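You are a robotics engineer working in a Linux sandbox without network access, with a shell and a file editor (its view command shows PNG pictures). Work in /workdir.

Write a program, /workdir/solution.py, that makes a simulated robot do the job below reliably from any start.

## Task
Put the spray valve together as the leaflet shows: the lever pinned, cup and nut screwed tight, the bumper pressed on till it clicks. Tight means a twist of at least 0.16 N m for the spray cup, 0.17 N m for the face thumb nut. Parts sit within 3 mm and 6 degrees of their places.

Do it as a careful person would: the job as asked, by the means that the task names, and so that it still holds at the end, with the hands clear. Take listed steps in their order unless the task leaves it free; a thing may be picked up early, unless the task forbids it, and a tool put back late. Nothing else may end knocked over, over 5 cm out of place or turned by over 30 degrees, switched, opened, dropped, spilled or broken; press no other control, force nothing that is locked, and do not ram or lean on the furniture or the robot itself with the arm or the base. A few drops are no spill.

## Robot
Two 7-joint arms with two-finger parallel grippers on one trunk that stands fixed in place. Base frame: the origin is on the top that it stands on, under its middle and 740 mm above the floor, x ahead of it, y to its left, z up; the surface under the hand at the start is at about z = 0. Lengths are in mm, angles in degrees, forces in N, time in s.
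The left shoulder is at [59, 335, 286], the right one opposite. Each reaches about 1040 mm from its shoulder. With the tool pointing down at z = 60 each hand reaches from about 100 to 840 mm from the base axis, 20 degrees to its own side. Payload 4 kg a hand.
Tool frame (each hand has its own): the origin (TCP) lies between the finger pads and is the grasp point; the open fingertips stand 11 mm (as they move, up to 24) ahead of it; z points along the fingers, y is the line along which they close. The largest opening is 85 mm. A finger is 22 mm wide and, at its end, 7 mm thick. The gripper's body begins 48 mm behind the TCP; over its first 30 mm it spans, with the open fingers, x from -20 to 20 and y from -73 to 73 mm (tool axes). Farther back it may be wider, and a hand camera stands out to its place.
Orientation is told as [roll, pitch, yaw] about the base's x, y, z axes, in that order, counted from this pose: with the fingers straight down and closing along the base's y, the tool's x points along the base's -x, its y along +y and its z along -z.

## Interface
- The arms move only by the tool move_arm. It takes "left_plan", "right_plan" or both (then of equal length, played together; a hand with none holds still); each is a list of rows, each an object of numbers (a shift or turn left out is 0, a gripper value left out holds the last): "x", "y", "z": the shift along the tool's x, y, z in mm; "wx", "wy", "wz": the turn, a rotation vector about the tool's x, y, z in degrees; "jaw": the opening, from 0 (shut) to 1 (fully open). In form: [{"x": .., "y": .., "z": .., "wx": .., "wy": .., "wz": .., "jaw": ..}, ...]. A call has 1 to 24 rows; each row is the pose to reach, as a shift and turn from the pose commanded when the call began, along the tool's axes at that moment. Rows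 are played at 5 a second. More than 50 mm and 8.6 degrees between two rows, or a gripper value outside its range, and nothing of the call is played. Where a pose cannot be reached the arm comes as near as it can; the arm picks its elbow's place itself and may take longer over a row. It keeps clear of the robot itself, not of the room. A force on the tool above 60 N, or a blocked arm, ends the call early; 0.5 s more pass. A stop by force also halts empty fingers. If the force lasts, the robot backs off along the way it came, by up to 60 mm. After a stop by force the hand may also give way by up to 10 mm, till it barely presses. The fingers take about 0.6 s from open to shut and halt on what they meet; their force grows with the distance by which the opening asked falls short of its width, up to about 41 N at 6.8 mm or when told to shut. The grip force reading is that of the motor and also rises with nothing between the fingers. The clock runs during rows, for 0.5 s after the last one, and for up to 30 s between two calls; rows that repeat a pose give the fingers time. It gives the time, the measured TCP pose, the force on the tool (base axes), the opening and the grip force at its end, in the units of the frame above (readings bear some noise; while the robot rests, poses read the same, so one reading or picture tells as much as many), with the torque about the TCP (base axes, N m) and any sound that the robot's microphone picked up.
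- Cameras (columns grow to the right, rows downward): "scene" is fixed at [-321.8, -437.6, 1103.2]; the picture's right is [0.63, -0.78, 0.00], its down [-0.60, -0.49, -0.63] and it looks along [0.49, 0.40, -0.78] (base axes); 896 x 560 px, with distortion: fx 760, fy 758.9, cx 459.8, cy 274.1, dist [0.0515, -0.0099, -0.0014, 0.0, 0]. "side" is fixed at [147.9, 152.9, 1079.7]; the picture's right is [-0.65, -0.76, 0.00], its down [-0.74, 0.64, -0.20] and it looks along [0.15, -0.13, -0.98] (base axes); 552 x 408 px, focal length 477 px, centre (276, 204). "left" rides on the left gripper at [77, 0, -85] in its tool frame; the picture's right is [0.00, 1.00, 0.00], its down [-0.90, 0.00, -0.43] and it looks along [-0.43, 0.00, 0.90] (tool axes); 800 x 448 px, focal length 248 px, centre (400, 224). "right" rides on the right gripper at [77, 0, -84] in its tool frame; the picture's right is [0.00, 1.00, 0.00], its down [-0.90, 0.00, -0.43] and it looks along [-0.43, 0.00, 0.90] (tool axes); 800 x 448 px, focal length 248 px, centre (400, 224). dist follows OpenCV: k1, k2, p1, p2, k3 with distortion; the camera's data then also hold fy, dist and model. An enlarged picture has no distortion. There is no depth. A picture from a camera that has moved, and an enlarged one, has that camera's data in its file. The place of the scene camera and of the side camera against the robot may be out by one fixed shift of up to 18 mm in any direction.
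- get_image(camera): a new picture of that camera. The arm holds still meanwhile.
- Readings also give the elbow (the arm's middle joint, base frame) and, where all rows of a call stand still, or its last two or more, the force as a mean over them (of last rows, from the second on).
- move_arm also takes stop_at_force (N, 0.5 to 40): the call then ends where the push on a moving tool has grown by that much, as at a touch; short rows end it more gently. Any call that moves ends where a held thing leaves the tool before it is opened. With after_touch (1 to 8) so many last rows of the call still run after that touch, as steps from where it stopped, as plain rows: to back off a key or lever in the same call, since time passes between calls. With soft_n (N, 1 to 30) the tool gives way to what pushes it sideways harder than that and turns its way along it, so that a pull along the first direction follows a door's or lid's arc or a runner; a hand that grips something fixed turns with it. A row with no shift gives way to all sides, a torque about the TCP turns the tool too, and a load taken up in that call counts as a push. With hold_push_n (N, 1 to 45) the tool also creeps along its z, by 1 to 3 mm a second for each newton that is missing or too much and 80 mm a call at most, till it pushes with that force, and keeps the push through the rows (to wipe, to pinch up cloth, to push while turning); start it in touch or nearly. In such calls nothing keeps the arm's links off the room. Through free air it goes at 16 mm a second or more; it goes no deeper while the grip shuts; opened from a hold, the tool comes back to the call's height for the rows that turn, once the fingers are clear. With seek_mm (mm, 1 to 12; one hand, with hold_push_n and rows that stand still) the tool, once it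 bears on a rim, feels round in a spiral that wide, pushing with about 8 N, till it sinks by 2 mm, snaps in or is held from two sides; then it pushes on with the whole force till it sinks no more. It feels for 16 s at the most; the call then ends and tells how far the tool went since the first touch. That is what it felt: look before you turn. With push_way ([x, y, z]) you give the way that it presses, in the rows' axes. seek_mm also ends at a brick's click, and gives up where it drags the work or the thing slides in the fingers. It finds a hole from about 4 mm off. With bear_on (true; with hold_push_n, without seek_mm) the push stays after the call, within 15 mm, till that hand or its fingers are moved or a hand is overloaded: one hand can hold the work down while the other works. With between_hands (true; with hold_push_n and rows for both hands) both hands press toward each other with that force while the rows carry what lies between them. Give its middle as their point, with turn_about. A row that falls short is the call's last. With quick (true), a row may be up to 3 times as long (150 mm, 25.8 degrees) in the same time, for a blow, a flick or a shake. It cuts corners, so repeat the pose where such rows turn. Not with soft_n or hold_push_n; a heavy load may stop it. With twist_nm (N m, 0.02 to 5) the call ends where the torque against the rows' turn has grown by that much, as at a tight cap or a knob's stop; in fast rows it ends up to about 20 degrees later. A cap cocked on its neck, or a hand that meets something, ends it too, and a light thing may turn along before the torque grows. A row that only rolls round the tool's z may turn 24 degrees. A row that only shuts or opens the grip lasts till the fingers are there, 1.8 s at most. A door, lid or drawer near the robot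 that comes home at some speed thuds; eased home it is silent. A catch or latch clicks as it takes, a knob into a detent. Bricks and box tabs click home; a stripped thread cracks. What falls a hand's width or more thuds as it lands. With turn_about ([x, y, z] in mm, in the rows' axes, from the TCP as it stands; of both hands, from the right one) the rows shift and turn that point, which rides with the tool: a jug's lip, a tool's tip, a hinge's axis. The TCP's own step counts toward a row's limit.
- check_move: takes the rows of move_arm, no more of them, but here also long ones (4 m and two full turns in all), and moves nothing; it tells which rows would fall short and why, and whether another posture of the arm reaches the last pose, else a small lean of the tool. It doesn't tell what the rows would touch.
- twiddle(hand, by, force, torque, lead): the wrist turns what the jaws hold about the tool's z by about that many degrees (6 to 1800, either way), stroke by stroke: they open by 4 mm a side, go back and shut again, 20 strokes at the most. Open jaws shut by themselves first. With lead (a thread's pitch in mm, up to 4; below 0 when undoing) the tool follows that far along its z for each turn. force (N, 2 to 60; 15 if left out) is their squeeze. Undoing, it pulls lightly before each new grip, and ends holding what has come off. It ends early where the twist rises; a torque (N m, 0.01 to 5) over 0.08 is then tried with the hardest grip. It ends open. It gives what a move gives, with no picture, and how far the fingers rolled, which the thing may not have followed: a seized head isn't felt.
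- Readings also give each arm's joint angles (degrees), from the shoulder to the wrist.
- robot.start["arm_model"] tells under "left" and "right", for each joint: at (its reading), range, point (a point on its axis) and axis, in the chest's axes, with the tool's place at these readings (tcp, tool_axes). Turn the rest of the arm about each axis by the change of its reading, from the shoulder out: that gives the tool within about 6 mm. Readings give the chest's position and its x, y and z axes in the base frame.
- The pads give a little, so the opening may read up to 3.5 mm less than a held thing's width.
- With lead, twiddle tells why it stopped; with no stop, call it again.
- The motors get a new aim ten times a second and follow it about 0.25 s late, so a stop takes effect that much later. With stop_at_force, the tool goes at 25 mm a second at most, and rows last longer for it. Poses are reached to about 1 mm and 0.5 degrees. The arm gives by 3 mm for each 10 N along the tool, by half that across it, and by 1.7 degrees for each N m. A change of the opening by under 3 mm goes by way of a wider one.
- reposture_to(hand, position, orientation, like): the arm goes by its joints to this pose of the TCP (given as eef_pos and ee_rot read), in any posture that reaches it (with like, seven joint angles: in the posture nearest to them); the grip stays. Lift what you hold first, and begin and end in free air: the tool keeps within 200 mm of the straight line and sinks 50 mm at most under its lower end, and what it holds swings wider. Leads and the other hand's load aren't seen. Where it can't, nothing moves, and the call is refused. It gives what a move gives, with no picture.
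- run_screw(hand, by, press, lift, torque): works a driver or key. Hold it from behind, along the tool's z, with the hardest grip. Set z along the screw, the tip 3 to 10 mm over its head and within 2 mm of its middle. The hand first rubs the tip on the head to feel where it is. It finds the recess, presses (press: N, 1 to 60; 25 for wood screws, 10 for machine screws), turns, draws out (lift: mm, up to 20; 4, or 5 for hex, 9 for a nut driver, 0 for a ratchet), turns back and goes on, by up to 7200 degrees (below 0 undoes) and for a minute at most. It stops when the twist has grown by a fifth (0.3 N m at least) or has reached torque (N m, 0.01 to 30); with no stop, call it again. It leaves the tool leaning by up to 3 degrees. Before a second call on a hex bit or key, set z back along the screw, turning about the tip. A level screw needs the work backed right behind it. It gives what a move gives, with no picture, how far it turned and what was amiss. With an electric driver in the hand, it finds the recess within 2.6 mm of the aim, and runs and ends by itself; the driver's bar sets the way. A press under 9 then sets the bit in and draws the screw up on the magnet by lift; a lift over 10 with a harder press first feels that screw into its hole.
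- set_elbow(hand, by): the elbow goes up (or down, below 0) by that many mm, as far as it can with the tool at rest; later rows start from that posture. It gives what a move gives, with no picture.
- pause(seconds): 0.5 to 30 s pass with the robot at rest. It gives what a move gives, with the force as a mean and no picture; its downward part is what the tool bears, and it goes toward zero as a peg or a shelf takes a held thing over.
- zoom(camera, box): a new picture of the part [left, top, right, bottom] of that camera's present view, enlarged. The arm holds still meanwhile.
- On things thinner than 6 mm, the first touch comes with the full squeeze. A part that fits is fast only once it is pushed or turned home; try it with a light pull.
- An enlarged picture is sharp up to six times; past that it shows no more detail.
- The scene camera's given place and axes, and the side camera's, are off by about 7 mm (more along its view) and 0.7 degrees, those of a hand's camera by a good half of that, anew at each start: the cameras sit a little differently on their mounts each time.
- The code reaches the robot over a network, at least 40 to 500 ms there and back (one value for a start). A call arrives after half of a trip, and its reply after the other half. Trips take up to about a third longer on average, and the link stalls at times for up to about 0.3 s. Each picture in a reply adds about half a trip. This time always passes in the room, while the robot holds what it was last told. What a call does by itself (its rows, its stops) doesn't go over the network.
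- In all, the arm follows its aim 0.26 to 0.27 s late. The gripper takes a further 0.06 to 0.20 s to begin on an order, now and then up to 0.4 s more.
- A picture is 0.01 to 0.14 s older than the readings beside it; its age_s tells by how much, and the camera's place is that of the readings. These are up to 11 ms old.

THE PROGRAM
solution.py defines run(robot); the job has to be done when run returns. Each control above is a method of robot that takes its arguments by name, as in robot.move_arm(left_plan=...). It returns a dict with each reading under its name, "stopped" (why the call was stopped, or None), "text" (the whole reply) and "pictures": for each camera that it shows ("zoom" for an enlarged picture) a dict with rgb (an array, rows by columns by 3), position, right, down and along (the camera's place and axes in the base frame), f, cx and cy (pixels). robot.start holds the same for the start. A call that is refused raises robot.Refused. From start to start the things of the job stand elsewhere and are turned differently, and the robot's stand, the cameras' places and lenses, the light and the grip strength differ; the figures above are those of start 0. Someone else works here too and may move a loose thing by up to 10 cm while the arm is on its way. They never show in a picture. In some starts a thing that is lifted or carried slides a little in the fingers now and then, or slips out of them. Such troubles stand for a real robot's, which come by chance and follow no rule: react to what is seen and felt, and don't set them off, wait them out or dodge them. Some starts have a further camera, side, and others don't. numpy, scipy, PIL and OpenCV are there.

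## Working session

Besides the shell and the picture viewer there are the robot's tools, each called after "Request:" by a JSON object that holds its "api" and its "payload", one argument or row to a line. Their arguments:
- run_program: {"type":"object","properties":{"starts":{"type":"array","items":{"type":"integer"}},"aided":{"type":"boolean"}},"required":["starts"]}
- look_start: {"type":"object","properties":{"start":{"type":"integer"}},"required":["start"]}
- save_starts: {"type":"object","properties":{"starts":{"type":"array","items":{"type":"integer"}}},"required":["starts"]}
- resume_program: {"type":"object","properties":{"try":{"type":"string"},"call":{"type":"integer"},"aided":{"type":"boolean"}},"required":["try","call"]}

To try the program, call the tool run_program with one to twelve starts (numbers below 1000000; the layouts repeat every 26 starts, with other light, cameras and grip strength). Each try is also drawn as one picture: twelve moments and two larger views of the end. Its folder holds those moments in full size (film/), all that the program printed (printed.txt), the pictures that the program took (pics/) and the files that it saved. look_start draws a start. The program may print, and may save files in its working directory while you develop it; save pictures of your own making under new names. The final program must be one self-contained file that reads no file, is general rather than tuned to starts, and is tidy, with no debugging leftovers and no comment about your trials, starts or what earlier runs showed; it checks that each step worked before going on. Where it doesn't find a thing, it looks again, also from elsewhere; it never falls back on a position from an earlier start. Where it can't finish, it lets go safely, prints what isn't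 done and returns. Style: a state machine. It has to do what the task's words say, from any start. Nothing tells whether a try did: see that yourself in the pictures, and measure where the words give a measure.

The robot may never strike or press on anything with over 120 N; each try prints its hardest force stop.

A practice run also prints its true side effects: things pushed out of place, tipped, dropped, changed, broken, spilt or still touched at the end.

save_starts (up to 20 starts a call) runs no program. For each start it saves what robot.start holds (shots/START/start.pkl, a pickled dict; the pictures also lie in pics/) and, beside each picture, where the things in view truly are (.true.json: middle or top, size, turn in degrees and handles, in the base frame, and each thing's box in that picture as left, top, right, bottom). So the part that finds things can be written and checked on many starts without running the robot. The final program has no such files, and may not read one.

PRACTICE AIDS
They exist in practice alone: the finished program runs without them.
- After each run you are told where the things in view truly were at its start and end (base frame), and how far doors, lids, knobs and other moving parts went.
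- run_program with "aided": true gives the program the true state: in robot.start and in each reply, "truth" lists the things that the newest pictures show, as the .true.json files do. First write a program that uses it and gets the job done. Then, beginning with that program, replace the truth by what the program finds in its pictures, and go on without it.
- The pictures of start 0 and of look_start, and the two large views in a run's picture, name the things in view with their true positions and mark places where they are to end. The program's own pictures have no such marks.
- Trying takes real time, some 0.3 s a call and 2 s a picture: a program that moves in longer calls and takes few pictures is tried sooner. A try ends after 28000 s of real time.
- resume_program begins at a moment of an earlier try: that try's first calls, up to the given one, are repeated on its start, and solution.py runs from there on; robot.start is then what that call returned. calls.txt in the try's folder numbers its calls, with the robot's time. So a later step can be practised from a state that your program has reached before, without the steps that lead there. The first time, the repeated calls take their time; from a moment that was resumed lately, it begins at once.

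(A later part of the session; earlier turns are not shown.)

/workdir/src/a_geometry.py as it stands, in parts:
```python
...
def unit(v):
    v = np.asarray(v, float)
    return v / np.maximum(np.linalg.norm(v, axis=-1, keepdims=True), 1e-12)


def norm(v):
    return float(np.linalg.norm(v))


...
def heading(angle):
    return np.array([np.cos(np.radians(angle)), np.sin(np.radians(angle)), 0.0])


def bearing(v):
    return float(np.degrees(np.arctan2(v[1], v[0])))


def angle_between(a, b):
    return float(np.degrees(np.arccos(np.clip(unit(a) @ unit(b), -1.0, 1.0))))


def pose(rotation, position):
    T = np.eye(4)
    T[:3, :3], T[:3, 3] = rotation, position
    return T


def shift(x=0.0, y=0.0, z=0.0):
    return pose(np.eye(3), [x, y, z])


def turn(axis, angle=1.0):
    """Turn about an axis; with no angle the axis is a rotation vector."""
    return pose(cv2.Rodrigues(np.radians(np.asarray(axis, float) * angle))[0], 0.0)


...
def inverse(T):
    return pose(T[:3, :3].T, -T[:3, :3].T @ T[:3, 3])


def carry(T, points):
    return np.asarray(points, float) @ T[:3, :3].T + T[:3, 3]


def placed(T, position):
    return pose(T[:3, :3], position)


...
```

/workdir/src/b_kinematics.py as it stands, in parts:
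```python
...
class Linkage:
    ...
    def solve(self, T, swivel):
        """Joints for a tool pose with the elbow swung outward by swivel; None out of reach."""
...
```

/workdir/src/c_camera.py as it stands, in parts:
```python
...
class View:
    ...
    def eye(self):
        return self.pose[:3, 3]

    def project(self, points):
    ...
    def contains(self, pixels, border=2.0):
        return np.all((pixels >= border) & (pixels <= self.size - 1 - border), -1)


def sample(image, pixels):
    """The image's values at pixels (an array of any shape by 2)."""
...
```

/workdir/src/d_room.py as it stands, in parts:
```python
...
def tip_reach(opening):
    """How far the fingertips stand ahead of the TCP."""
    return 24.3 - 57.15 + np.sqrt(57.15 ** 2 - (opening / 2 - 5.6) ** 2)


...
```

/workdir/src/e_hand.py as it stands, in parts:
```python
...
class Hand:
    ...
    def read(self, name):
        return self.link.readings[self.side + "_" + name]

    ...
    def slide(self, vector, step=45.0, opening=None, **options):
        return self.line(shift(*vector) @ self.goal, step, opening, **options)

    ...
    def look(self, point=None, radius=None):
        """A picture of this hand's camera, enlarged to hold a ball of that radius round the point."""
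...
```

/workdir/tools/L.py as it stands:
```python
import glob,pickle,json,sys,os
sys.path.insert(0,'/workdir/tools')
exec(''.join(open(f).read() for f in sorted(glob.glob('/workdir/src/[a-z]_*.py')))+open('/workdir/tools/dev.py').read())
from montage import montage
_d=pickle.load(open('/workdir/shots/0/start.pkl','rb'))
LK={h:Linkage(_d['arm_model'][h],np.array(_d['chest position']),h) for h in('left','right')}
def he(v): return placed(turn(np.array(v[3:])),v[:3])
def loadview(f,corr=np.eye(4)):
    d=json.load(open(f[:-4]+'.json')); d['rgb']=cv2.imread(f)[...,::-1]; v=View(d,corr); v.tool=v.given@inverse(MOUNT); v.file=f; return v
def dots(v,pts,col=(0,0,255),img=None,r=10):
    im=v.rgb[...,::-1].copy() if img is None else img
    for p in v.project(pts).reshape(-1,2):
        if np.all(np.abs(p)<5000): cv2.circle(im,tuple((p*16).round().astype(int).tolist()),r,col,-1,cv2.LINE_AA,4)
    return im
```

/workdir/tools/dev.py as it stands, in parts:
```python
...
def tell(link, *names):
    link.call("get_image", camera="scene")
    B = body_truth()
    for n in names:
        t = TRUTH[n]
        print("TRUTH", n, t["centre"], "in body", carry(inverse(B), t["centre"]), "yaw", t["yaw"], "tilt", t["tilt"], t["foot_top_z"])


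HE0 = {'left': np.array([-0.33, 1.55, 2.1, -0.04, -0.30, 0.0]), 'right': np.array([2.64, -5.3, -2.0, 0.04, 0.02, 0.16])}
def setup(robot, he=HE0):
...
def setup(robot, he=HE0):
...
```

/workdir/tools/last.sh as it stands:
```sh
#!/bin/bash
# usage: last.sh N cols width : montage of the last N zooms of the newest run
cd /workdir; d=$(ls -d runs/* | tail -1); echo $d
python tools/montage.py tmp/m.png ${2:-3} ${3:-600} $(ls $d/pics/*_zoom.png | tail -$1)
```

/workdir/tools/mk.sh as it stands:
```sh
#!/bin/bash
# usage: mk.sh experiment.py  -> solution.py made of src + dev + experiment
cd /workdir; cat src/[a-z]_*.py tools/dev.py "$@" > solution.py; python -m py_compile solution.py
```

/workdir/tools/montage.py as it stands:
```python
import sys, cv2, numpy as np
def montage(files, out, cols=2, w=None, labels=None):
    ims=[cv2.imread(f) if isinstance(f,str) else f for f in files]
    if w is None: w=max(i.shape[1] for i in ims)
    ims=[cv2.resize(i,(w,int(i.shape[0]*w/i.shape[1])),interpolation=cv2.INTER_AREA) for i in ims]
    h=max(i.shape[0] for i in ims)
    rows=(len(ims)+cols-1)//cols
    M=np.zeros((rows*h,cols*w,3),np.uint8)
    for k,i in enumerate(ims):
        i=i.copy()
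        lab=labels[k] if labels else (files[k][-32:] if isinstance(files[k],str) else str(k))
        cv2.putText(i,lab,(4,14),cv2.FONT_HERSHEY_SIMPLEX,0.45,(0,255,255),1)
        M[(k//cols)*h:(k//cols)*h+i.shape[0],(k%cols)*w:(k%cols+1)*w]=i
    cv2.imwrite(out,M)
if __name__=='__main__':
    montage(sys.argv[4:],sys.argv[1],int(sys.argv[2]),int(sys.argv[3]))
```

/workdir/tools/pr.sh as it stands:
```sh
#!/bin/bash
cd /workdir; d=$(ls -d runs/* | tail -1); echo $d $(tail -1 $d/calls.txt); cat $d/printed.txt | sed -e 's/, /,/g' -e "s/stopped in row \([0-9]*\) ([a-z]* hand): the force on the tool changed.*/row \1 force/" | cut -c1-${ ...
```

```bash
cd /workdir; tools/pr.sh 28; tools/last.sh 2 2 900
```

```text
runs/020_start0 128 186.7 s get_image
#6 mv l3 {'stop_at_force': 5} p=[291.5,511.3,36.5] r=[-0.2,-0.1,179.2] F=[-0.4,0.3,-0.3] M=[-0.01,0.02,0.0] w=27.8 g=0 q=[-20,31,23,135,-38,19,78] t=140 (2.4s)
#7 zoom left
#8 mv l1  p=[291.4,511.4,37.0] r=[0.2,0.2,179.2] F=[0.2,-0.5,0.2] M=[0.01,0.01,0.0] w=15.6 g=41 q=[-21,31,23,135,-38,19,78] t=141 (1.4s)
#9 mv l3  p=[290.9,510.9,67.8] r=[0.2,0.2,179.2] F=[-0.2,0.0,0.4] M=[0.02,-0.01,-0.02] w=15.6 g=41 q=[-15,26,30,134,-31,26,72] t=142 (1.9s)
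#10 zoom left
#11 rp r  p=[319.5,-8.3,260.9] r=[-34.4,-34.3,123.8] F=[-0.8,0.0,0.0] M=[0.01,0.04,-0.02] w=85.4 g=0 q=[23,1,-4,136,-82,31,-24] t=147 (5.7s)
#12 rp r  p=[319.7,-89.8,83.4] r=[0.1,0.0,-175.7] F=[-0.1,0.3,0.2] M=[0.01,-0.03,0.01] w=85.4 g=0 q=[65,29,31,122,-25,34,-11] t=151 (5.6s)
#13 mv r1  p=[319.6,-89.7,83.1] r=[0.1,0.0,-175.3] F=[-0.3,-0.7,-0.1] M=[-0.02,-0.01,0.02] w=24.3 g=0 q=[65,29,31,122,-25,34,-11] t=152 (1.6s)
#14 zoom right
#15 mv r4 {'stop_at_force': 5} p=[319.9,-89.6,38.3] r=[0.1,0.0,-175.3] F=[-0.4,1.3,0.2] M=[0.0,0.01,0.01] w=24.3 g=0 q=[60,34,24,124,-31,26,-6] t=154 (3.3s)
#16 zoom right
#17 mv r1  p=[319.9,-89.6,38.4] r=[0.1,0.1,-175.3] F=[1.1,-0.1,-0.4] M=[-0.02,-0.05,0.0] w=9.9 g=41 q=[60,34,24,124,-31,26,-6] t=155 (1.7s)
#18 mv r3  p=[320.0,-89.8,68.9] r=[0.1,0.0,-175.3] F=[0.4,-0.3,-0.2] M=[0.0,0.05,0.0] w=9.9 g=40 q=[63,30,28,123,-27,32,-10] t=156 (2.8s)
#19 zoom right
#20 rp r  p=[319.7,-89.8,239.3] r=[0.3,-0.3,-175.3] F=[0.3,0.4,0.0] M=[-0.01,0.02,-0.03] w=9.9 g=40 q=[42,10,0,107,0,61,-38] t=160 (5.8s)
#21 rp r  p=[494.2,-2.3,129.1] r=[90.2,25.3,0.1] F=[-0.3,-0.3,-0.5] M=[0.01,0.01,0.0] w=9.9 g=41 q=[-8,70,-15,103,-85,76,-123] t=169 (17.2s)
#22 rp r  p=[493.6,107.8,129.6] r=[90.1,25.4,0.2] F=[0.1,-0.3,-0.4] M=[-0.02,-0.03,0.05] w=9.9 g=41 q=[5,70,-16,99,-98,73,-122] t=171 (3.9s)
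#23 rp l  p=[364.7,76.1,265.5] r=[0.1,0.2,-89.9] F=[-0.4,0.0,0.3] M=[0.05,-0.01,0.03] w=15.6 g=41 q=[71,16,42,98,-11,69,-117] t=182 (19.5s)
#24 rp l  p=[365.7,76.1,215.3] r=[0.1,0.2,-89.9] F=[0.3,0.3,0.7] M=[0.01,-0.01,0.0] w=15.6 g=41 q=[68,19,38,104,-13,60,-115] t=184 (2.8s)
#25 mv l3  p=[365.7,75.6,175.5] r=[0.1,0.2,-89.9] F=[0.4,0.8,0.3] M=[0.0,-0.01,0.02] w=15.6 g=41 q=[66,23,36,108,-16,54,-112] t=185 (1.8s)
#26 mv r2  p=[472.5,107.3,129.7] r=[90.2,25.4,0.1] F=[0.1,-0.7,0.4] M=[-0.06,-0.02,0.01] w=9.9 g=41 q=[5,70,-17,103,-99,73,-118] t=186 (1.6s)
#27 mv r1  p=[472.4,107.7,129.8] r=[90.1,25.3,0.2] F=[0.1,0.0,-0.1] M=[0.02,-0.06,0.01] w=9.9 g=41 q=[5,70,-17,103,-99,73,-118] t=186 (1.5s)
#28 zoom left
#29 zoom right
#30 get_image scene
TRUTH lever [434.0,126.0,139.0] in body [104.   0. 139.] yaw 0.0 tilt 60 [94.0,184.0]
TRUTH pin [366.0,84.0,156.0] in body [ 36. -42. 156.] yaw 0.0 tilt 90 [148.0,164.0]
TRUTH body [330.0,126.0,90.0] in body [ 0.  0. 90.] yaw 0.0 tilt 0 [0.0,180.0]
runs/020_start0
```

View /workdir/tmp/m.png

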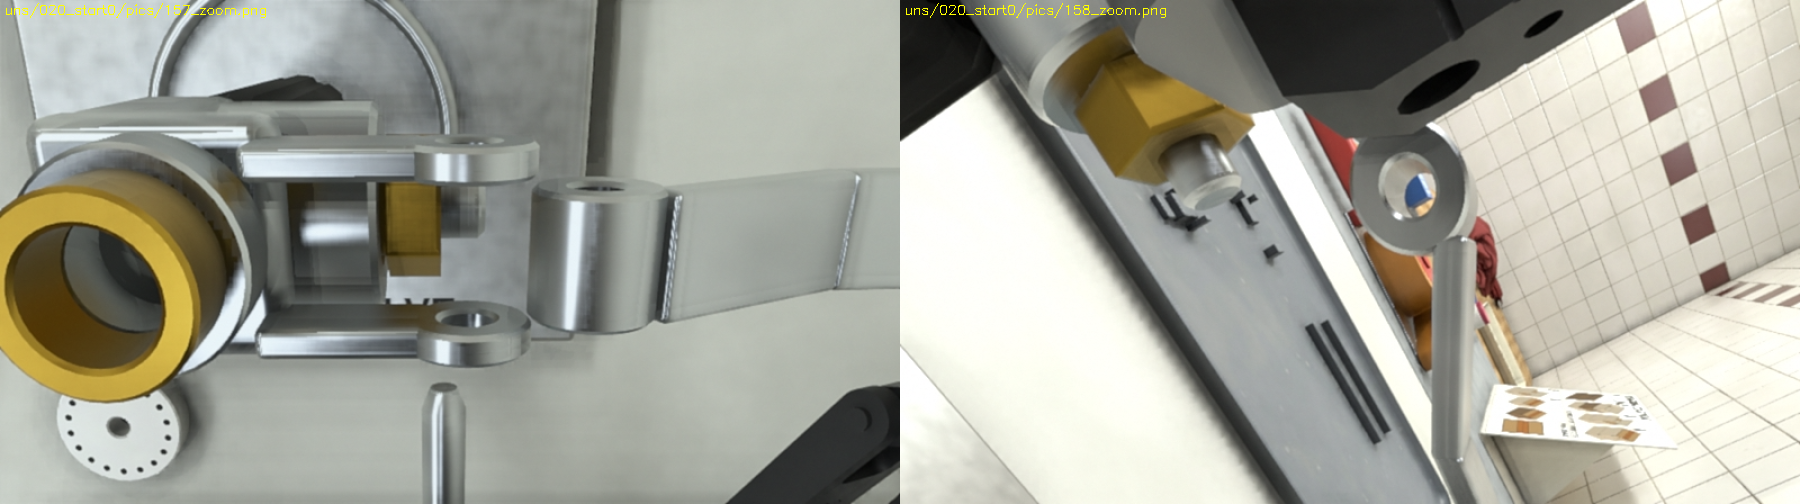

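```bash
cd /workdir; cat > exp/e6.py <<'EOF'

def run(robot):
    link, L, R = setup(robot)
    B2 = shift(329.5, 126.3)
    H = carry(B2, [37, 0, 157])
    L.slide([0, 0, 25], 15)
    R.look(H, 20)
    for k in range(3):
        R.slide([-6, 0, 0], 2, stop_at_force=3)
        R.look(H, 20)
        L.look(H, 25)
    tell(link, "lever", "pin", "body")
EOF
tools/mk.sh exp/e6.py
```

```text
(no output)
```

Request:
{"api": "resume_program", "payload": {
  "try": "020_start0",
  "call": 128,
  "aided": true
}}

```text
start 0: the program ran to its end; ended at 192 s after 14 calls; force stops 0; side effects: sprayer lever is still touched; sprayer pin is still touched; picture: runs/021_start0/film.png
truly, at the start (base frame, mm): spray valve body middle [421.0, 144.0, 90.0], turned 163.0 degrees; hold-open ring middle [414.0, 519.0, 15.0], turned -91.0 degrees; valve cartridge middle [291.0, 403.0, 19.0], turned -1.0 degrees; squeeze lever middle [358.0, -79.0, 20.0], turned -90.0 degrees; pivot pin middle [299.0, 510.0, 18.0], turned -91.0 degrees; mesh strainer middle [502.0, 287.0, 7.0], turned 71.0 degrees; flow restrictor middle [541.0, 225.0, 5.0], turned 80.0 degrees; face gasket middle [380.0, -190.0, 15.0], turned -90.0 degrees; spray face middle [261.0, 35.0, 6.0], turned -53.0 degrees; spray cup middle [274.0, -230.0, 27.0], turned -7.0 degrees; face thumb nut middle [490.0, -33.0, 12.0], turned -107.0 degrees; rubber bumper middle [510.0, 381.0, 15.0], turned -46.0 degrees; spray valve leaflet middle [672.0, 149.0, 133.0], turned -90.0 degrees; grey parts tray middle [390.0, -135.0, 7.0], turned -90.0 degrees; grey parts tray middle [383.0, 459.0, 9.0], turned -91.0 degrees
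truly, at the end (base frame, mm): spray valve body middle [330.0, 126.0, 90.0], turned 0.0 degrees; hold-open ring middle [329.0, 126.0, 22.0], turned -124.0 degrees; valve cartridge middle [353.0, 127.0, 130.0], turned -93.0 degrees; squeeze lever middle [416.0, 127.0, 139.0], turned 0.0 degrees; pivot pin middle [366.0, 83.0, 181.0], turned 0.0 degrees; mesh strainer middle [502.0, 287.0, 7.0], turned 71.0 degrees; flow restrictor middle [541.0, 225.0, 5.0], turned 80.0 degrees; face gasket middle [380.0, -190.0, 15.0], turned -90.0 degrees; spray face middle [261.0, 35.0, 6.0], turned -53.0 degrees; spray cup middle [274.0, -230.0, 27.0], turned -7.0 degrees; face thumb nut middle [490.0, -33.0, 12.0], turned -107.0 degrees; rubber bumper middle [510.0, 381.0, 15.0], turned -46.0 degrees; spray valve leaflet middle [672.0, 149.0, 133.0], turned -90.0 degrees; grey parts tray middle [390.0, -135.0, 7.0], turned -90.0 degrees; grey parts tray middle [383.0, 459.0, 9.0], turned -91.0 degrees
#1 mv l2  p=[365.9, 75.1, 201.6] r=[0.1, 0.1, -90.0] F=[0.3, -0.1, 0.4] M=[0.04, 0.01, 0.02] w=15.7 g=41 q=[68, 21, 39, 105, -15, 58, -113] t=188 (2.0s)
#2 zoom right
#3 mv r3 {'stop_at_force': 3} p=[465.6, 108.3, 129.6] r=[90.1, 25.4, 0.2] F=[0.6, -0.4, -0.6] M=[0.0, 0.02, 0.02] w=10.1 g=41 q=[5, 70, -17, 104, -99, 73, -117] t=189 (2.2s)
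#4 zoom right
#5 zoom left
#6 mv r3 {'stop_at_force': 3} p=[460.1, 108.5, 129.0] r=[90.1, 25.4, 0.2] F=[-0.2, -0.8, -0.3] M=[-0.02, -0.01, 0.03] w=10.1 g=42 q=[5, 70, -17, 105, -100, 73, -116] t=190 (2.2s)
#7 zoom right
#8 zoom left
#9 mv r3 {'stop_at_force': 3} p=[454.2, 108.1, 129.7] r=[90.1, 25.4, 0.2] F=[-0.3, -0.4, 0.4] M=[-0.01, -0.02, 0.0] w=10.1 g=41 q=[5, 70, -17, 106, -100, 73, -115] t=192 (2.1s)
#10 zoom right
#11 zoom left
#12 get_image scene
TRUTH lever [416.0, 127.0, 139.0] in body [ 86.   1. 139.] yaw 0.0 tilt 60 [94.0, 184.0]
TRUTH pin [366.0, 83.0, 181.0] in body [ 36. -43. 181.] yaw 0.0 tilt 90 [173.0, 189.0]
TRUTH body [330.0, 126.0, 90.0] in body [ 0.  0. 90.] yaw 0.0 tilt 0 [0.0, 180.0]
```

```bash
cd /workdir; tools/pr.sh 28; tools/last.sh 6 2 800
```

```text
runs/021_start0 142 192.1 s get_image
#1 mv l2  p=[365.9,75.1,201.6] r=[0.1,0.1,-90.0] F=[0.3,-0.1,0.4] M=[0.04,0.01,0.02] w=15.7 g=41 q=[68,21,39,105,-15,58,-113] t=188 (2.0s)
#2 zoom right
#3 mv r3 {'stop_at_force': 3} p=[465.6,108.3,129.6] r=[90.1,25.4,0.2] F=[0.6,-0.4,-0.6] M=[0.0,0.02,0.02] w=10.1 g=41 q=[5,70,-17,104,-99,73,-117] t=189 (2.2s)
#4 zoom right
#5 zoom left
#6 mv r3 {'stop_at_force': 3} p=[460.1,108.5,129.0] r=[90.1,25.4,0.2] F=[-0.2,-0.8,-0.3] M=[-0.02,-0.01,0.03] w=10.1 g=42 q=[5,70,-17,105,-100,73,-116] t=190 (2.2s)
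#7 zoom right
#8 zoom left
#9 mv r3 {'stop_at_force': 3} p=[454.2,108.1,129.7] r=[90.1,25.4,0.2] F=[-0.3,-0.4,0.4] M=[-0.01,-0.02,0.0] w=10.1 g=41 q=[5,70,-17,106,-100,73,-115] t=192 (2.1s)
#10 zoom right
#11 zoom left
#12 get_image scene
TRUTH lever [416.0,127.0,139.0] in body [ 86.   1. 139.] yaw 0.0 tilt 60 [94.0,184.0]
TRUTH pin [366.0,83.0,181.0] in body [ 36. -43. 181.] yaw 0.0 tilt 90 [173.0,189.0]
TRUTH body [330.0,126.0,90.0] in body [ 0.  0. 90.] yaw 0.0 tilt 0 [0.0,180.0]
runs/021_start0
```

View /workdir/tmp/m.png

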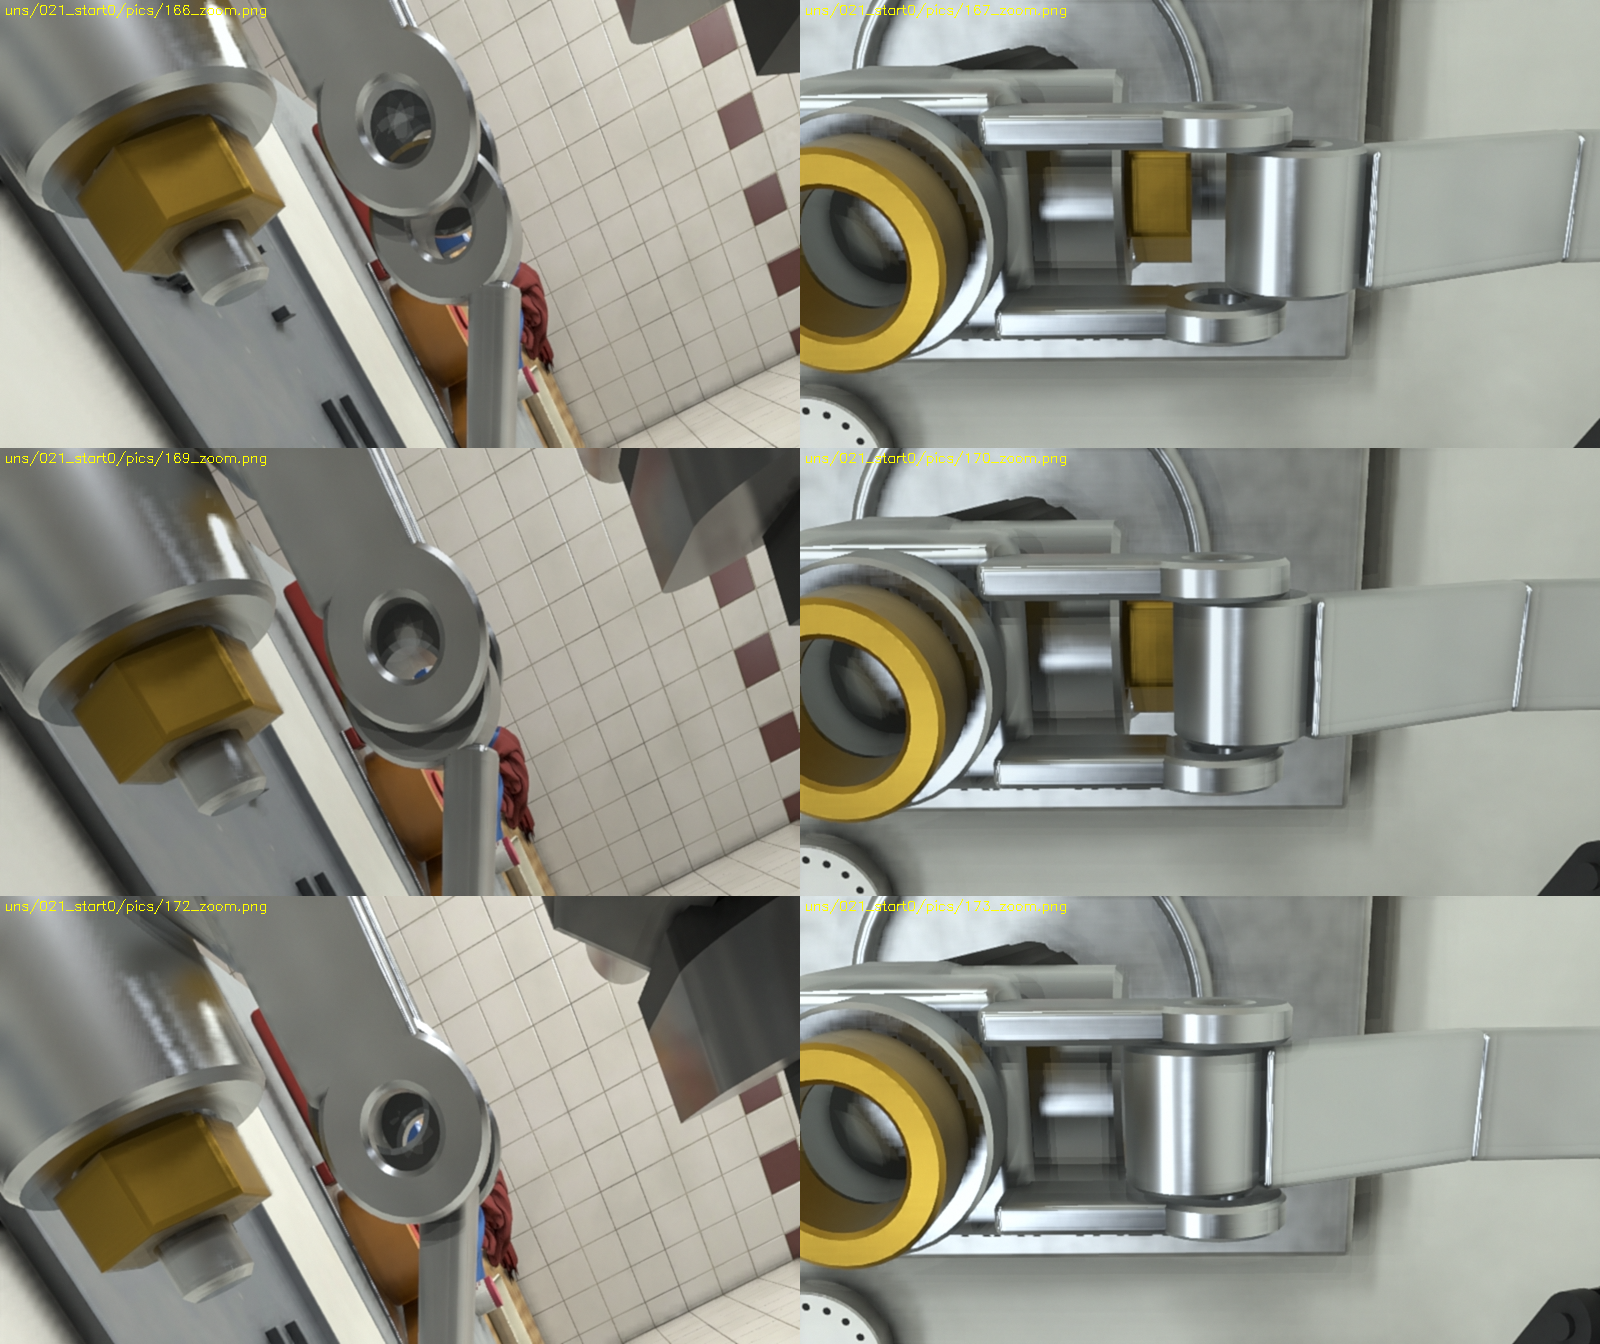

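```bash
cd /workdir; cat > src/f_shapes.py <<'EOF'


# ------------------------------------------------------------------ shapes
# A shape is a list of pieces, each a flat outline that is either turned on a lathe or drawn out to a prism.

ALONG_X, ALONG_Y = turn(Y, 90.0) @ turn(Z, 90.0), turn(X, -90.0) @ turn(Z, -90.0)


class Piece:
    """Something with edges to be seen, which also hides what lies behind it."""
    GRID = 8.0

    def __init__(self, outline, T, weight):
        self.outline, self.pose, self.weight = np.array(outline, float), T, weight
        self.inverse = inverse(T)
        self.origin = self.outline.min(0) - 1.0
        self.mask = np.zeros(((np.ptp(self.outline, axis=0) + 2.0) * self.GRID).astype(int)[::-1], np.uint8)
        cv2.fillPoly(self.mask, [np.round((self.outline - self.origin) * self.GRID).astype(np.int32)], 1)
        self.mask = cv2.erode(self.mask, np.ones((3, 3), np.uint8))

    def within(self, u, v):
        columns = np.clip((u - self.origin[0]) * self.GRID + 0.5, 0, self.mask.shape[1] - 1).astype(int)
        rows = np.clip((v - self.origin[1]) * self.GRID + 0.5, 0, self.mask.shape[0] - 1).astype(int)
        return self.mask[rows, columns] > 0

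    @staticmethod
    def stroke(a, b, spacing):
        count = int(norm(b - a) / spacing) + 1
        return np.hstack([a + np.outer((np.arange(count) + 0.5) / count, b - a), np.tile(unit(b - a), (count, 1))])


class Lathe(Piece):
    """Rows of (radius, z, weight of the edge there) turned about z; the last row joins the first."""

    def __init__(self, rows, T=np.eye(4), weight=1.0):
        self.rows = np.array(rows, float)
        super().__init__(np.where(self.rows[:, :2] * [1, 0] + [0, 1] == 0, -1.0, self.rows[:, :2]), T, weight)

    def holds(self, p):
        return self.within(np.hypot(p[..., 0], p[..., 1]), p[..., 2])

    def edges(self, eye, spacing):
        for (r, z, weight), (r2, z2, _) in zip(self.rows, np.roll(self.rows, -1, 0)):
            if r > 0 and weight > 0:
                a = np.linspace(0, 2 * np.pi, int(2 * np.pi * r / spacing) + 8, endpoint=False)
                yield np.stack([r * np.cos(a), r * np.sin(a), z + 0 * a, -np.sin(a), np.cos(a), 0 * a], 1), weight
            if min(r, r2) > 0 and z2 - z > 1.5 and self.weight > 0:
                graze = (r + (eye[2] - z) * (r2 - r) / (z2 - z)) / max(np.hypot(*eye[:2]), 1e-6)
                for side in (-1, 1) if abs(graze) < 0.9 else ():
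                    out = heading(bearing(eye) + side * np.degrees(np.arccos(graze)))
                    yield self.stroke(r * out + z * Z, r2 * out + z2 * Z, spacing), self.weight


class Prism(Piece):
    """An outline in x and y drawn out from one z to another."""

    def __init__(self, outline, first, last, T=np.eye(4), weight=1.0):
        super().__init__(outline, T, weight)
        self.ends = first, last

    def holds(self, p):
        return self.within(p[..., 0], p[..., 1]) & (p[..., 2] > self.ends[0] + 0.15) & (p[..., 2] < self.ends[1] - 0.15)

    def edges(self, eye, spacing):
        corners = np.hstack([self.outline, np.zeros((len(self.outline), 1))])
        for before, a, b in zip(np.roll(corners, 1, 0), corners, np.roll(corners, -1, 0)) if self.weight > 0 else ():
            for z in self.ends:
                yield self.stroke(a + z * Z, b + z * Z, spacing), self.weight
            if angle_between(a - before, b - a) > 35.0:
                yield self.stroke(a + self.ends[0] * Z, a + self.ends[1] * Z, spacing), self.weight


def brick(low, high, T=np.eye(4), weight=1.0):
    return Prism([low[:2], (high[0], low[1]), high[:2], (low[0], high[1])], low[2], high[2], T, weight)


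def polygon(sides, across):
    """A regular outline with a flat toward +x."""
    return [across / 2 / np.cos(np.pi / sides) * heading((k + 0.5) * 360.0 / sides)[:2] for k in range(sides)]


def tube(inner, outer, first, last, T=np.eye(4), weight=1.0):
    return Lathe([(inner, first, weight), (outer, first, weight), (outer, last, weight), (inner, last, weight)], T, weight)


SIGHT_STEPS = np.cumsum(0.45 * 1.09 ** np.arange(44))


def hidden(points, eye, scenery):
    """Which points the eye cannot see; scenery: pairs of a shape and its pose."""
    reach = np.linalg.norm(eye - points, axis=1)[:, None, None]
    steps = points[:, None] + np.minimum(SIGHT_STEPS[:, None], reach - 15.0) * unit(eye - points)[:, None]
    covered = np.zeros(len(points), bool)
    for shape, T in scenery:
        for piece in shape:
            covered |= piece.holds(carry(piece.inverse @ inverse(T), steps)).any(1)
    return covered


def contour(shape, T, view, spacing, scenery=()):
    """The edges of a shape that a view should show: points and directions in the shape's frame, weights, edge numbers."""
    found = []
    for piece in shape:
        for strokes, weight in piece.edges(carry(piece.inverse @ inverse(T), view.eye), spacing):
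            found.append(np.hstack([carry(piece.pose, strokes[:, :3]), strokes[:, 3:] @ piece.pose[:3, :3].T,
                                    np.tile([weight, len(found)], (len(strokes), 1))]))
    found = np.vstack(found)
    found = found[view.contains(view.project(carry(T, found[:, :3])), 4.0)]
    found = found[~hidden(carry(T, found[:, :3]), view.eye, [(shape, T), *scenery])]
    return found[:, :3], found[:, 3:6], found[:, 6], found[:, 7].astype(int)
EOF
cat > src/g_fitting.py <<'EOF'


# ----------------------------------------------------------------- fitting

class Edges:
    """The edges of a picture at about one scale (in pixels)."""
    BINS = 8

    def __init__(self, view, blur):
        lab = cv2.cvtColor(view.rgb.astype(np.float32) / 255.0, cv2.COLOR_RGB2Lab)
        lab[..., 0] *= 70.0 / max(float(np.percentile(lab[::4, ::4, 0], 90)), 35.0)
        smooth = cv2.GaussianBlur(lab, (0, 0), blur)
        gain = 2.5 * np.hypot(blur, 1.0) / 8.0
        self.slopes = [cv2.Sobel(smooth, cv2.CV_32F, *order, scale=gain) for order in ((1, 0), (0, 1))]
        self.maps = None

    @staticmethod
    def merit(contrast):
        return contrast ** 2 / (contrast ** 2 + 5.0 ** 2) * (0.7 + 0.3 * np.minimum(contrast / 30.0, 1.0))

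    def across(self, pixels, normals, reach):
        """For each pixel, the offsets of the edges that cross its normal and their merits."""
        offsets = np.arange(-reach - 1, reach + 2, dtype=float)
        places = pixels[:, None] + offsets[:, None] * normals[:, None]
        du, dv = (sample(slope, places) for slope in self.slopes)
        nu, nv = normals[:, None, :1], normals[:, None, 1:]
        strength, sideways = np.linalg.norm(du * nu + dv * nv, axis=2), np.linalg.norm(dv * nu - du * nv, axis=2)
        low, middle, high = strength[:, :-2], strength[:, 1:-1], strength[:, 2:]
        peak = (middle >= low) & (middle > high) & (middle > 1.5 * sideways[:, 1:-1])
        fine = 0.5 * (high - low) / np.maximum(2 * middle - low - high, 1e-6)
        return offsets[1:-1] + np.clip(fine, -0.5, 0.5), self.merit(middle) * peak

    def nearness(self, spread):
        """For each direction of a normal, a map that is high near edges of that direction."""
        du, dv = self.slopes
        uu, uv, vv = (du * du).sum(2), (du * dv).sum(2), (dv * dv).sum(2)
        angle = 0.5 * np.arctan2(2 * uv, uu - vv)
        strength = np.sqrt(0.5 * (uu + vv + np.hypot(2 * uv, uu - vv)))
        u, v = np.meshgrid(*(np.arange(n, dtype=np.float32) for n in strength.shape[::-1]))
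        beside = [cv2.remap(strength, u + s * np.cos(angle), v + s * np.sin(angle), cv2.INTER_LINEAR) for s in (-1, 1)]
        ridge = self.merit(strength) * (strength >= np.maximum(*beside))
        size = 2 * int(round(spread / 2)) + 1
        maps = []
        for k in range(self.BINS):
            fitting = ridge * (np.abs(np.cos(angle - np.pi * k / self.BINS)) > np.cos(np.radians(20.0)))
            grown = cv2.dilate(fitting.astype(np.float32), cv2.getStructuringElement(cv2.MORPH_ELLIPSE, (size, size)))
            maps.append(cv2.GaussianBlur(grown, (0, 0), 0.3 * spread + 0.3))
        return np.array(maps)


def nudged(T, frame, amounts):
    """T shifted (first three amounts) and turned (last three) in the axes of frame, about its origin."""
    return frame @ placed(turn(amounts[3:]), amounts[:3]) @ inverse(frame) @ T


def scale_at(view, point):
    """Pixels for each mm at a point."""
    return view.focal[0] / max((point - view.eye) @ view.pose[:3, 2], 20.0)


def normals_of(view, points, directions):
    pixels = view.project(points)
    along = view.project(points + 0.05 * directions) - pixels
    return pixels, unit(along)[:, ::-1] * [1, -1]


def pixel_rates(view, points, frame):
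    """How the points' pixels move with each of the six amounts of nudged()."""
    pixels = view.project(points)
    return np.stack([(view.project(carry(nudged(np.eye(4), frame, 0.05 * e), points)) - pixels) / 0.05
                     for e in np.eye(6)], -1)


class Fit:
    """A shape laid onto some views. spans: how far it may be off, in the six amounts of nudged()."""

    def __init__(self, shape, T, views, spans, frame=None, scenery=(), grain=0.25):
        self.shape, self.views, self.scenery = shape, views, scenery
        self.start, self.frame = T, T if frame is None else frame
        self.spans, self.amounts = np.array(spans, float), np.zeros(6)
        self.size = max(np.ptp(piece.outline, axis=0).max() for piece in shape)
        self.scales = [scale_at(view, self.frame[:3, 3]) for view in views]
        self.grains = [max(grain * scale, 1.0) for scale in self.scales]
        self.edges = [Edges(view, np.clip(0.4 * g, 0.8, 2.5)) for view, g in zip(views, self.grains)]
        tries = [self.refine(amounts) for amounts in self.search()]
        self.support, self.amounts, self.shares = max(tries, key=lambda t: t[0] - 0.02 * self.strain(t[1]))
        self.pose = nudged(T, self.frame, self.amounts)

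    def strain(self, amounts):
        return np.sum((amounts / np.maximum(self.spans, 1e-6)) ** 2, -1)

    def contours(self, T, coarse=1.0):
        return [contour(self.shape, T, view, coarse * max(self.size / 60.0, 3.0 / scale),
                        [*self.scenery, *fingers_in(view)]) for view, scale in zip(self.views, self.scales)]

    def search(self):
        """The few most promising amounts within the spans."""
        looks = []
        for view, (points, directions, weights, _) in zip(self.views, self.contours(self.start, 1.6)):
            points = carry(self.start, points)
            pixels, normals = normals_of(view, points, directions @ self.start[:3, :3].T)
            bins = np.round(np.arctan2(normals[:, 1], normals[:, 0]) / np.pi * Edges.BINS).astype(int) % Edges.BINS
            looks.append((pixels, pixel_rates(view, points, self.frame), bins, weights))
        rates = np.vstack([look[1].reshape(-1, 6) / g for look, g in zip(looks, self.grains)])
        if len(rates) < 16:
            return [self.amounts]
        _, sizes, modes = np.linalg.svd(rates * self.spans / np.sqrt(len(rates) / 2), full_matrices=False)
        spread = 1.5
        while np.prod(2 * np.floor(1.1 * sizes / spread) + 1) > 5000:
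            spread *= 1.15
        axes = [spread / size * np.arange(-n, n + 1) for size, n in zip(sizes + 1e-9, np.floor(1.1 * sizes / spread))]
        grid = np.stack(np.meshgrid(*axes, indexing="ij"), -1)
        amounts = grid.reshape(-1, 6) @ modes * self.spans
        scores, total = np.zeros(len(amounts)), sum(look[3].sum() for look in looks)
        for view, edges, g, (pixels, rates, bins, weights) in zip(self.views, self.edges, self.grains, looks):
            maps = edges.nearness(spread * g)
            places = np.clip(pixels + np.tensordot(amounts, rates, (1, 2)) + 0.5, 0, view.size - 1).astype(int)
            scores += maps[bins, places[..., 1], places[..., 0]] @ weights / total
        scores = (scores - 0.02 * self.strain(amounts)).reshape(grid.shape[:-1])
        peaks = np.flatnonzero(scores == ndimage.maximum_filter(scores, 3, mode="nearest"))
        self.spread = spread
        return amounts[peaks[np.argsort(-scores.ravel()[peaks])[:3]]]

    def refine(self, amounts):
        """Pull the contour onto the nearest edges; gives the support, the amounts and each view's support."""
        amounts, spread = amounts.copy(), getattr(self, "spread", 1.5)
        for stage, slack in enumerate(np.geomspace(max(spread, 1.5), 0.8, 4)):
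            T = nudged(self.start, self.frame, amounts)
            if stage in (0, 2):
                contours = self.contours(T)
            rates, offsets, merits, weights, owners = [], [], [], [], []
            for index, (view, edges, g) in enumerate(zip(self.views, self.edges, self.grains)):
                points, directions, weight, _ = contours[index]
                points = carry(T, points)
                pixels, normals = normals_of(view, points, directions @ T[:3, :3].T)
                offset, merit = edges.across(pixels, normals, int(3 * slack * max(self.grains)) + 1)
                rates.append(np.einsum("nk,nkj->nj", normals, pixel_rates(view, points, self.frame)) / g)
                offsets.append(offset / g), merits.append(merit), weights.append(weight)
                owners.append(np.full(len(points), index))
            rates, offsets, merits, weights, owners = map(np.concatenate, (rates, offsets, merits, weights, owners))
            if len(rates) < 8:
                return 0.0, amounts, np.zeros(len(self.views))
            step, each = np.zeros(6), np.arange(len(rates))
            for _ in range(5):
                pulls = merits * np.exp(-0.5 * ((offsets - (rates @ step)[:, None]) / slack) ** 2)
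                best = pulls.argmax(1)
                pull = pulls[each, best] * weights * (40.0 / weights.sum() / slack ** 2)
                stiffness = 1.0 / np.maximum(self.spans, 1e-6) ** 2
                step = np.linalg.solve(rates.T @ (rates * pull[:, None]) + np.diag(stiffness),
                                       rates.T @ (pull * offsets[each, best]) - stiffness * amounts)
            amounts += step
        held = pulls[each, best] * weights
        shares = [held[owners == k].sum() / max(weights[owners == k].sum(), 1e-6) for k in range(len(self.views))]
        return float(held.sum() / weights.sum()), amounts, np.array(shares)


def fingers_in(view):
    """The fingers of the hand that took a view, as scenery."""
    if view.opening is None:
        return []
    tip = tip_reach(view.opening)
    return [(FINGER, view.tool @ turn(Z, side) @ shift(0.0, view.opening / 2, tip)) for side in (0.0, 180.0)]


FINGER = [Prism([(-0.3, 0.5), (9, 0.5), (9, -5), (14, -9), (16, -30), (36, -50), (36, -75), (-0.3, -75)], -11.8, 11.8, ALONG_X)]
EOF
cat >> tools/L.py <<'EOF'
def overlay(shape,T,v,scenery=(),col=(0,0,255),img=None,spacing=None,r=14):
    p=contour(shape,T,v,spacing or 7/scale_at(v,T[:3,3]),[*scenery,*fingers_in(v)])[0]
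    return dots(v,carry(T,p),col,img,r)
def sheet(ims,cols=2,w=900,out='/workdir/tmp/m.png'):
    ims=[cv2.resize(i,(w,int(w*0.56)),interpolation=cv2.INTER_AREA) for i in ims]
    while len(ims)%cols: ims.append(np.zeros_like(ims[0]))
    cv2.imwrite(out,np.vstack([np.hstack(ims[i:i+cols]) for i in range(0,len(ims),cols)]))
def V(run,n,side,opening=None,kind='zoom'):
    v=loadview(glob.glob('/workdir/runs/%03d_*/pics/%03d_%s.png'%(run,n,kind))[0],he(HE0[side])); v.opening=opening; return v
def tune(make,p0,jobs,names=None,steps=(0.6,0.4,0.25,0.2,0.15),prior=1.0):
    """jobs: list of (views, pose function of p, scenery); make(p)->shape. Least squares on all of p."""
    p=np.array(p0,float)
    E={id(v):Edges(v,1.2) for vs,_,_ in jobs for v in vs}
    for slack in steps:
        A,Ob,Me,W=[],[],[],[]
        shapes=[make(p+0.02*e) for e in np.eye(len(p))]; sh=make(p)
        for vs,pf,sc in jobs:
            T=pf(p)
            for v in vs:
                s=scale_at(v,T[:3,3]); 
                pts,d,w,idx=contour(sh,T,v,4/s,[*sc,*fingers_in(v)])
                if len(pts)<3: continue
                px,n=normals_of(v,carry(T,pts),d@T[:3,:3].T); s=np.median([scale_at(v,q) for q in carry(T,pts)[::5]])
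                J=[]
                for k,sk in enumerate(shapes):
                    Tk=pf(p+0.02*np.eye(len(p))[k]); rows=[]
                    for piece in sk:
                        for st,_ in piece.edges(carry(piece.inverse@inverse(Tk),v.eye),0.15):
                            rows.append(np.hstack([carry(piece.pose,st[:,:3]),st[:,3:]@piece.pose[:3,:3].T]))
                    q=np.zeros_like(pts)
                    for e in np.unique(idx):
                        m=idx==e; R=rows[min(e,len(rows)-1)]
                        j=((pts[m][:,None]-R[:,:3])**2).sum(2).argmin(1); a=R[j,:3]; t=R[j,3:]
                        q[m]=a+t*((pts[m]-a)*t).sum(1,keepdims=True)
                    J.append(q if k<0 else ((v.project(carry(Tk,q))-px)*n).sum(1)/0.02/s)
                o,me=E[id(v)].across(px,n,30)
                A.append(np.array(J).T); Ob.append(o/s); Me.append(me); W.append(w)
        A,Ob,Me,W=map(np.concatenate,(A,Ob,Me,W)); st=np.zeros(len(p)); ea=np.arange(len(A))
        for _ in range(8):
            pl=Me*np.exp(-0.5*((Ob-(A@st)[:,None])/slack)**2); b=pl.argmax(1); w=pl[ea,b]*W
            st=np.linalg.solve(A.T@(A*w[:,None])+prior*np.eye(len(p)),A.T@(w*Ob[ea,b])-prior*(p-p0))
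        p+=st
    print('support %.2f'%(w.sum()/W.sum()),' '.join('%s=%.2f'%(n,x) for n,x in zip(names or range(len(p)),p)))
    return p
EOF
ls runs/020_start0/pics runs/021_start0/pics | grep zoom.png | tr '\n' ' '; ls runs/004_start0/pics | grep zoom.png | tr '\n' ' '
cat > tmp/t.py <<'EOF'
exec(open('/workdir/tools/L.py').read())
def body(p):
    hx,hz,ro,ri,yi,yo,bz,bx,br,tz,to,ti=p[:12]
    sh=[tube(ti,to,168,tz), tube(0,14,156,168,weight=0), brick((-15,-15,114),(15,15,156),weight=0),
        tube(7.3,br,10,bx,shift(z=bz)@ALONG_X), tube(0,14,19,114,weight=0)]
    for a,b in ((yi,yo),(-yo,-yi)):
        sh+= [tube(ri,ro,a,b,shift(hx,0,hz)@ALONG_Y), brick((12,a,hz-5),(hx-5,b,hz+5),weight=0)]
    return sh
B2=shift(329.5,126.3)
vs=[V(20,157,'left'),V(21,166,'right'),V(16,109,'right'),V(16,99,'left'),V(16,117,'right'),V(21,167,'left')]
p0=[39,157,7,3.3,8.8,12.8,131,25,14.5,180,11,7]
sheet([overlay(body(p0),B2,v,spacing=.7) for v in vs],2,900)
EOF
python tmp/t.py
```

```text
130_zoom.png 132_zoom.png 135_zoom.png 140_zoom.png 142_zoom.png 146_zoom.png 157_zoom.png 158_zoom.png 164_zoom.png 166_zoom.png 167_zoom.png 169_zoom.png 170_zoom.png 172_zoom.png 173_zoom.png 004_zoom.png 005_zoom.png 009_zoom.png 010_zoom.png 013_zoom.png 014_zoom.png 019_zoom.png 020_zoom.png 023_zoom.png 024_zoom.png 029_zoom.png 030_zoom.png 033_zoom.png 034_zoom.png 039_zoom.png 040_zoom.png 043_zoom.png 044_zoom.png 048_zoom.png 049_zoom.png 053_zoom.png 054_zoom.png 
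```

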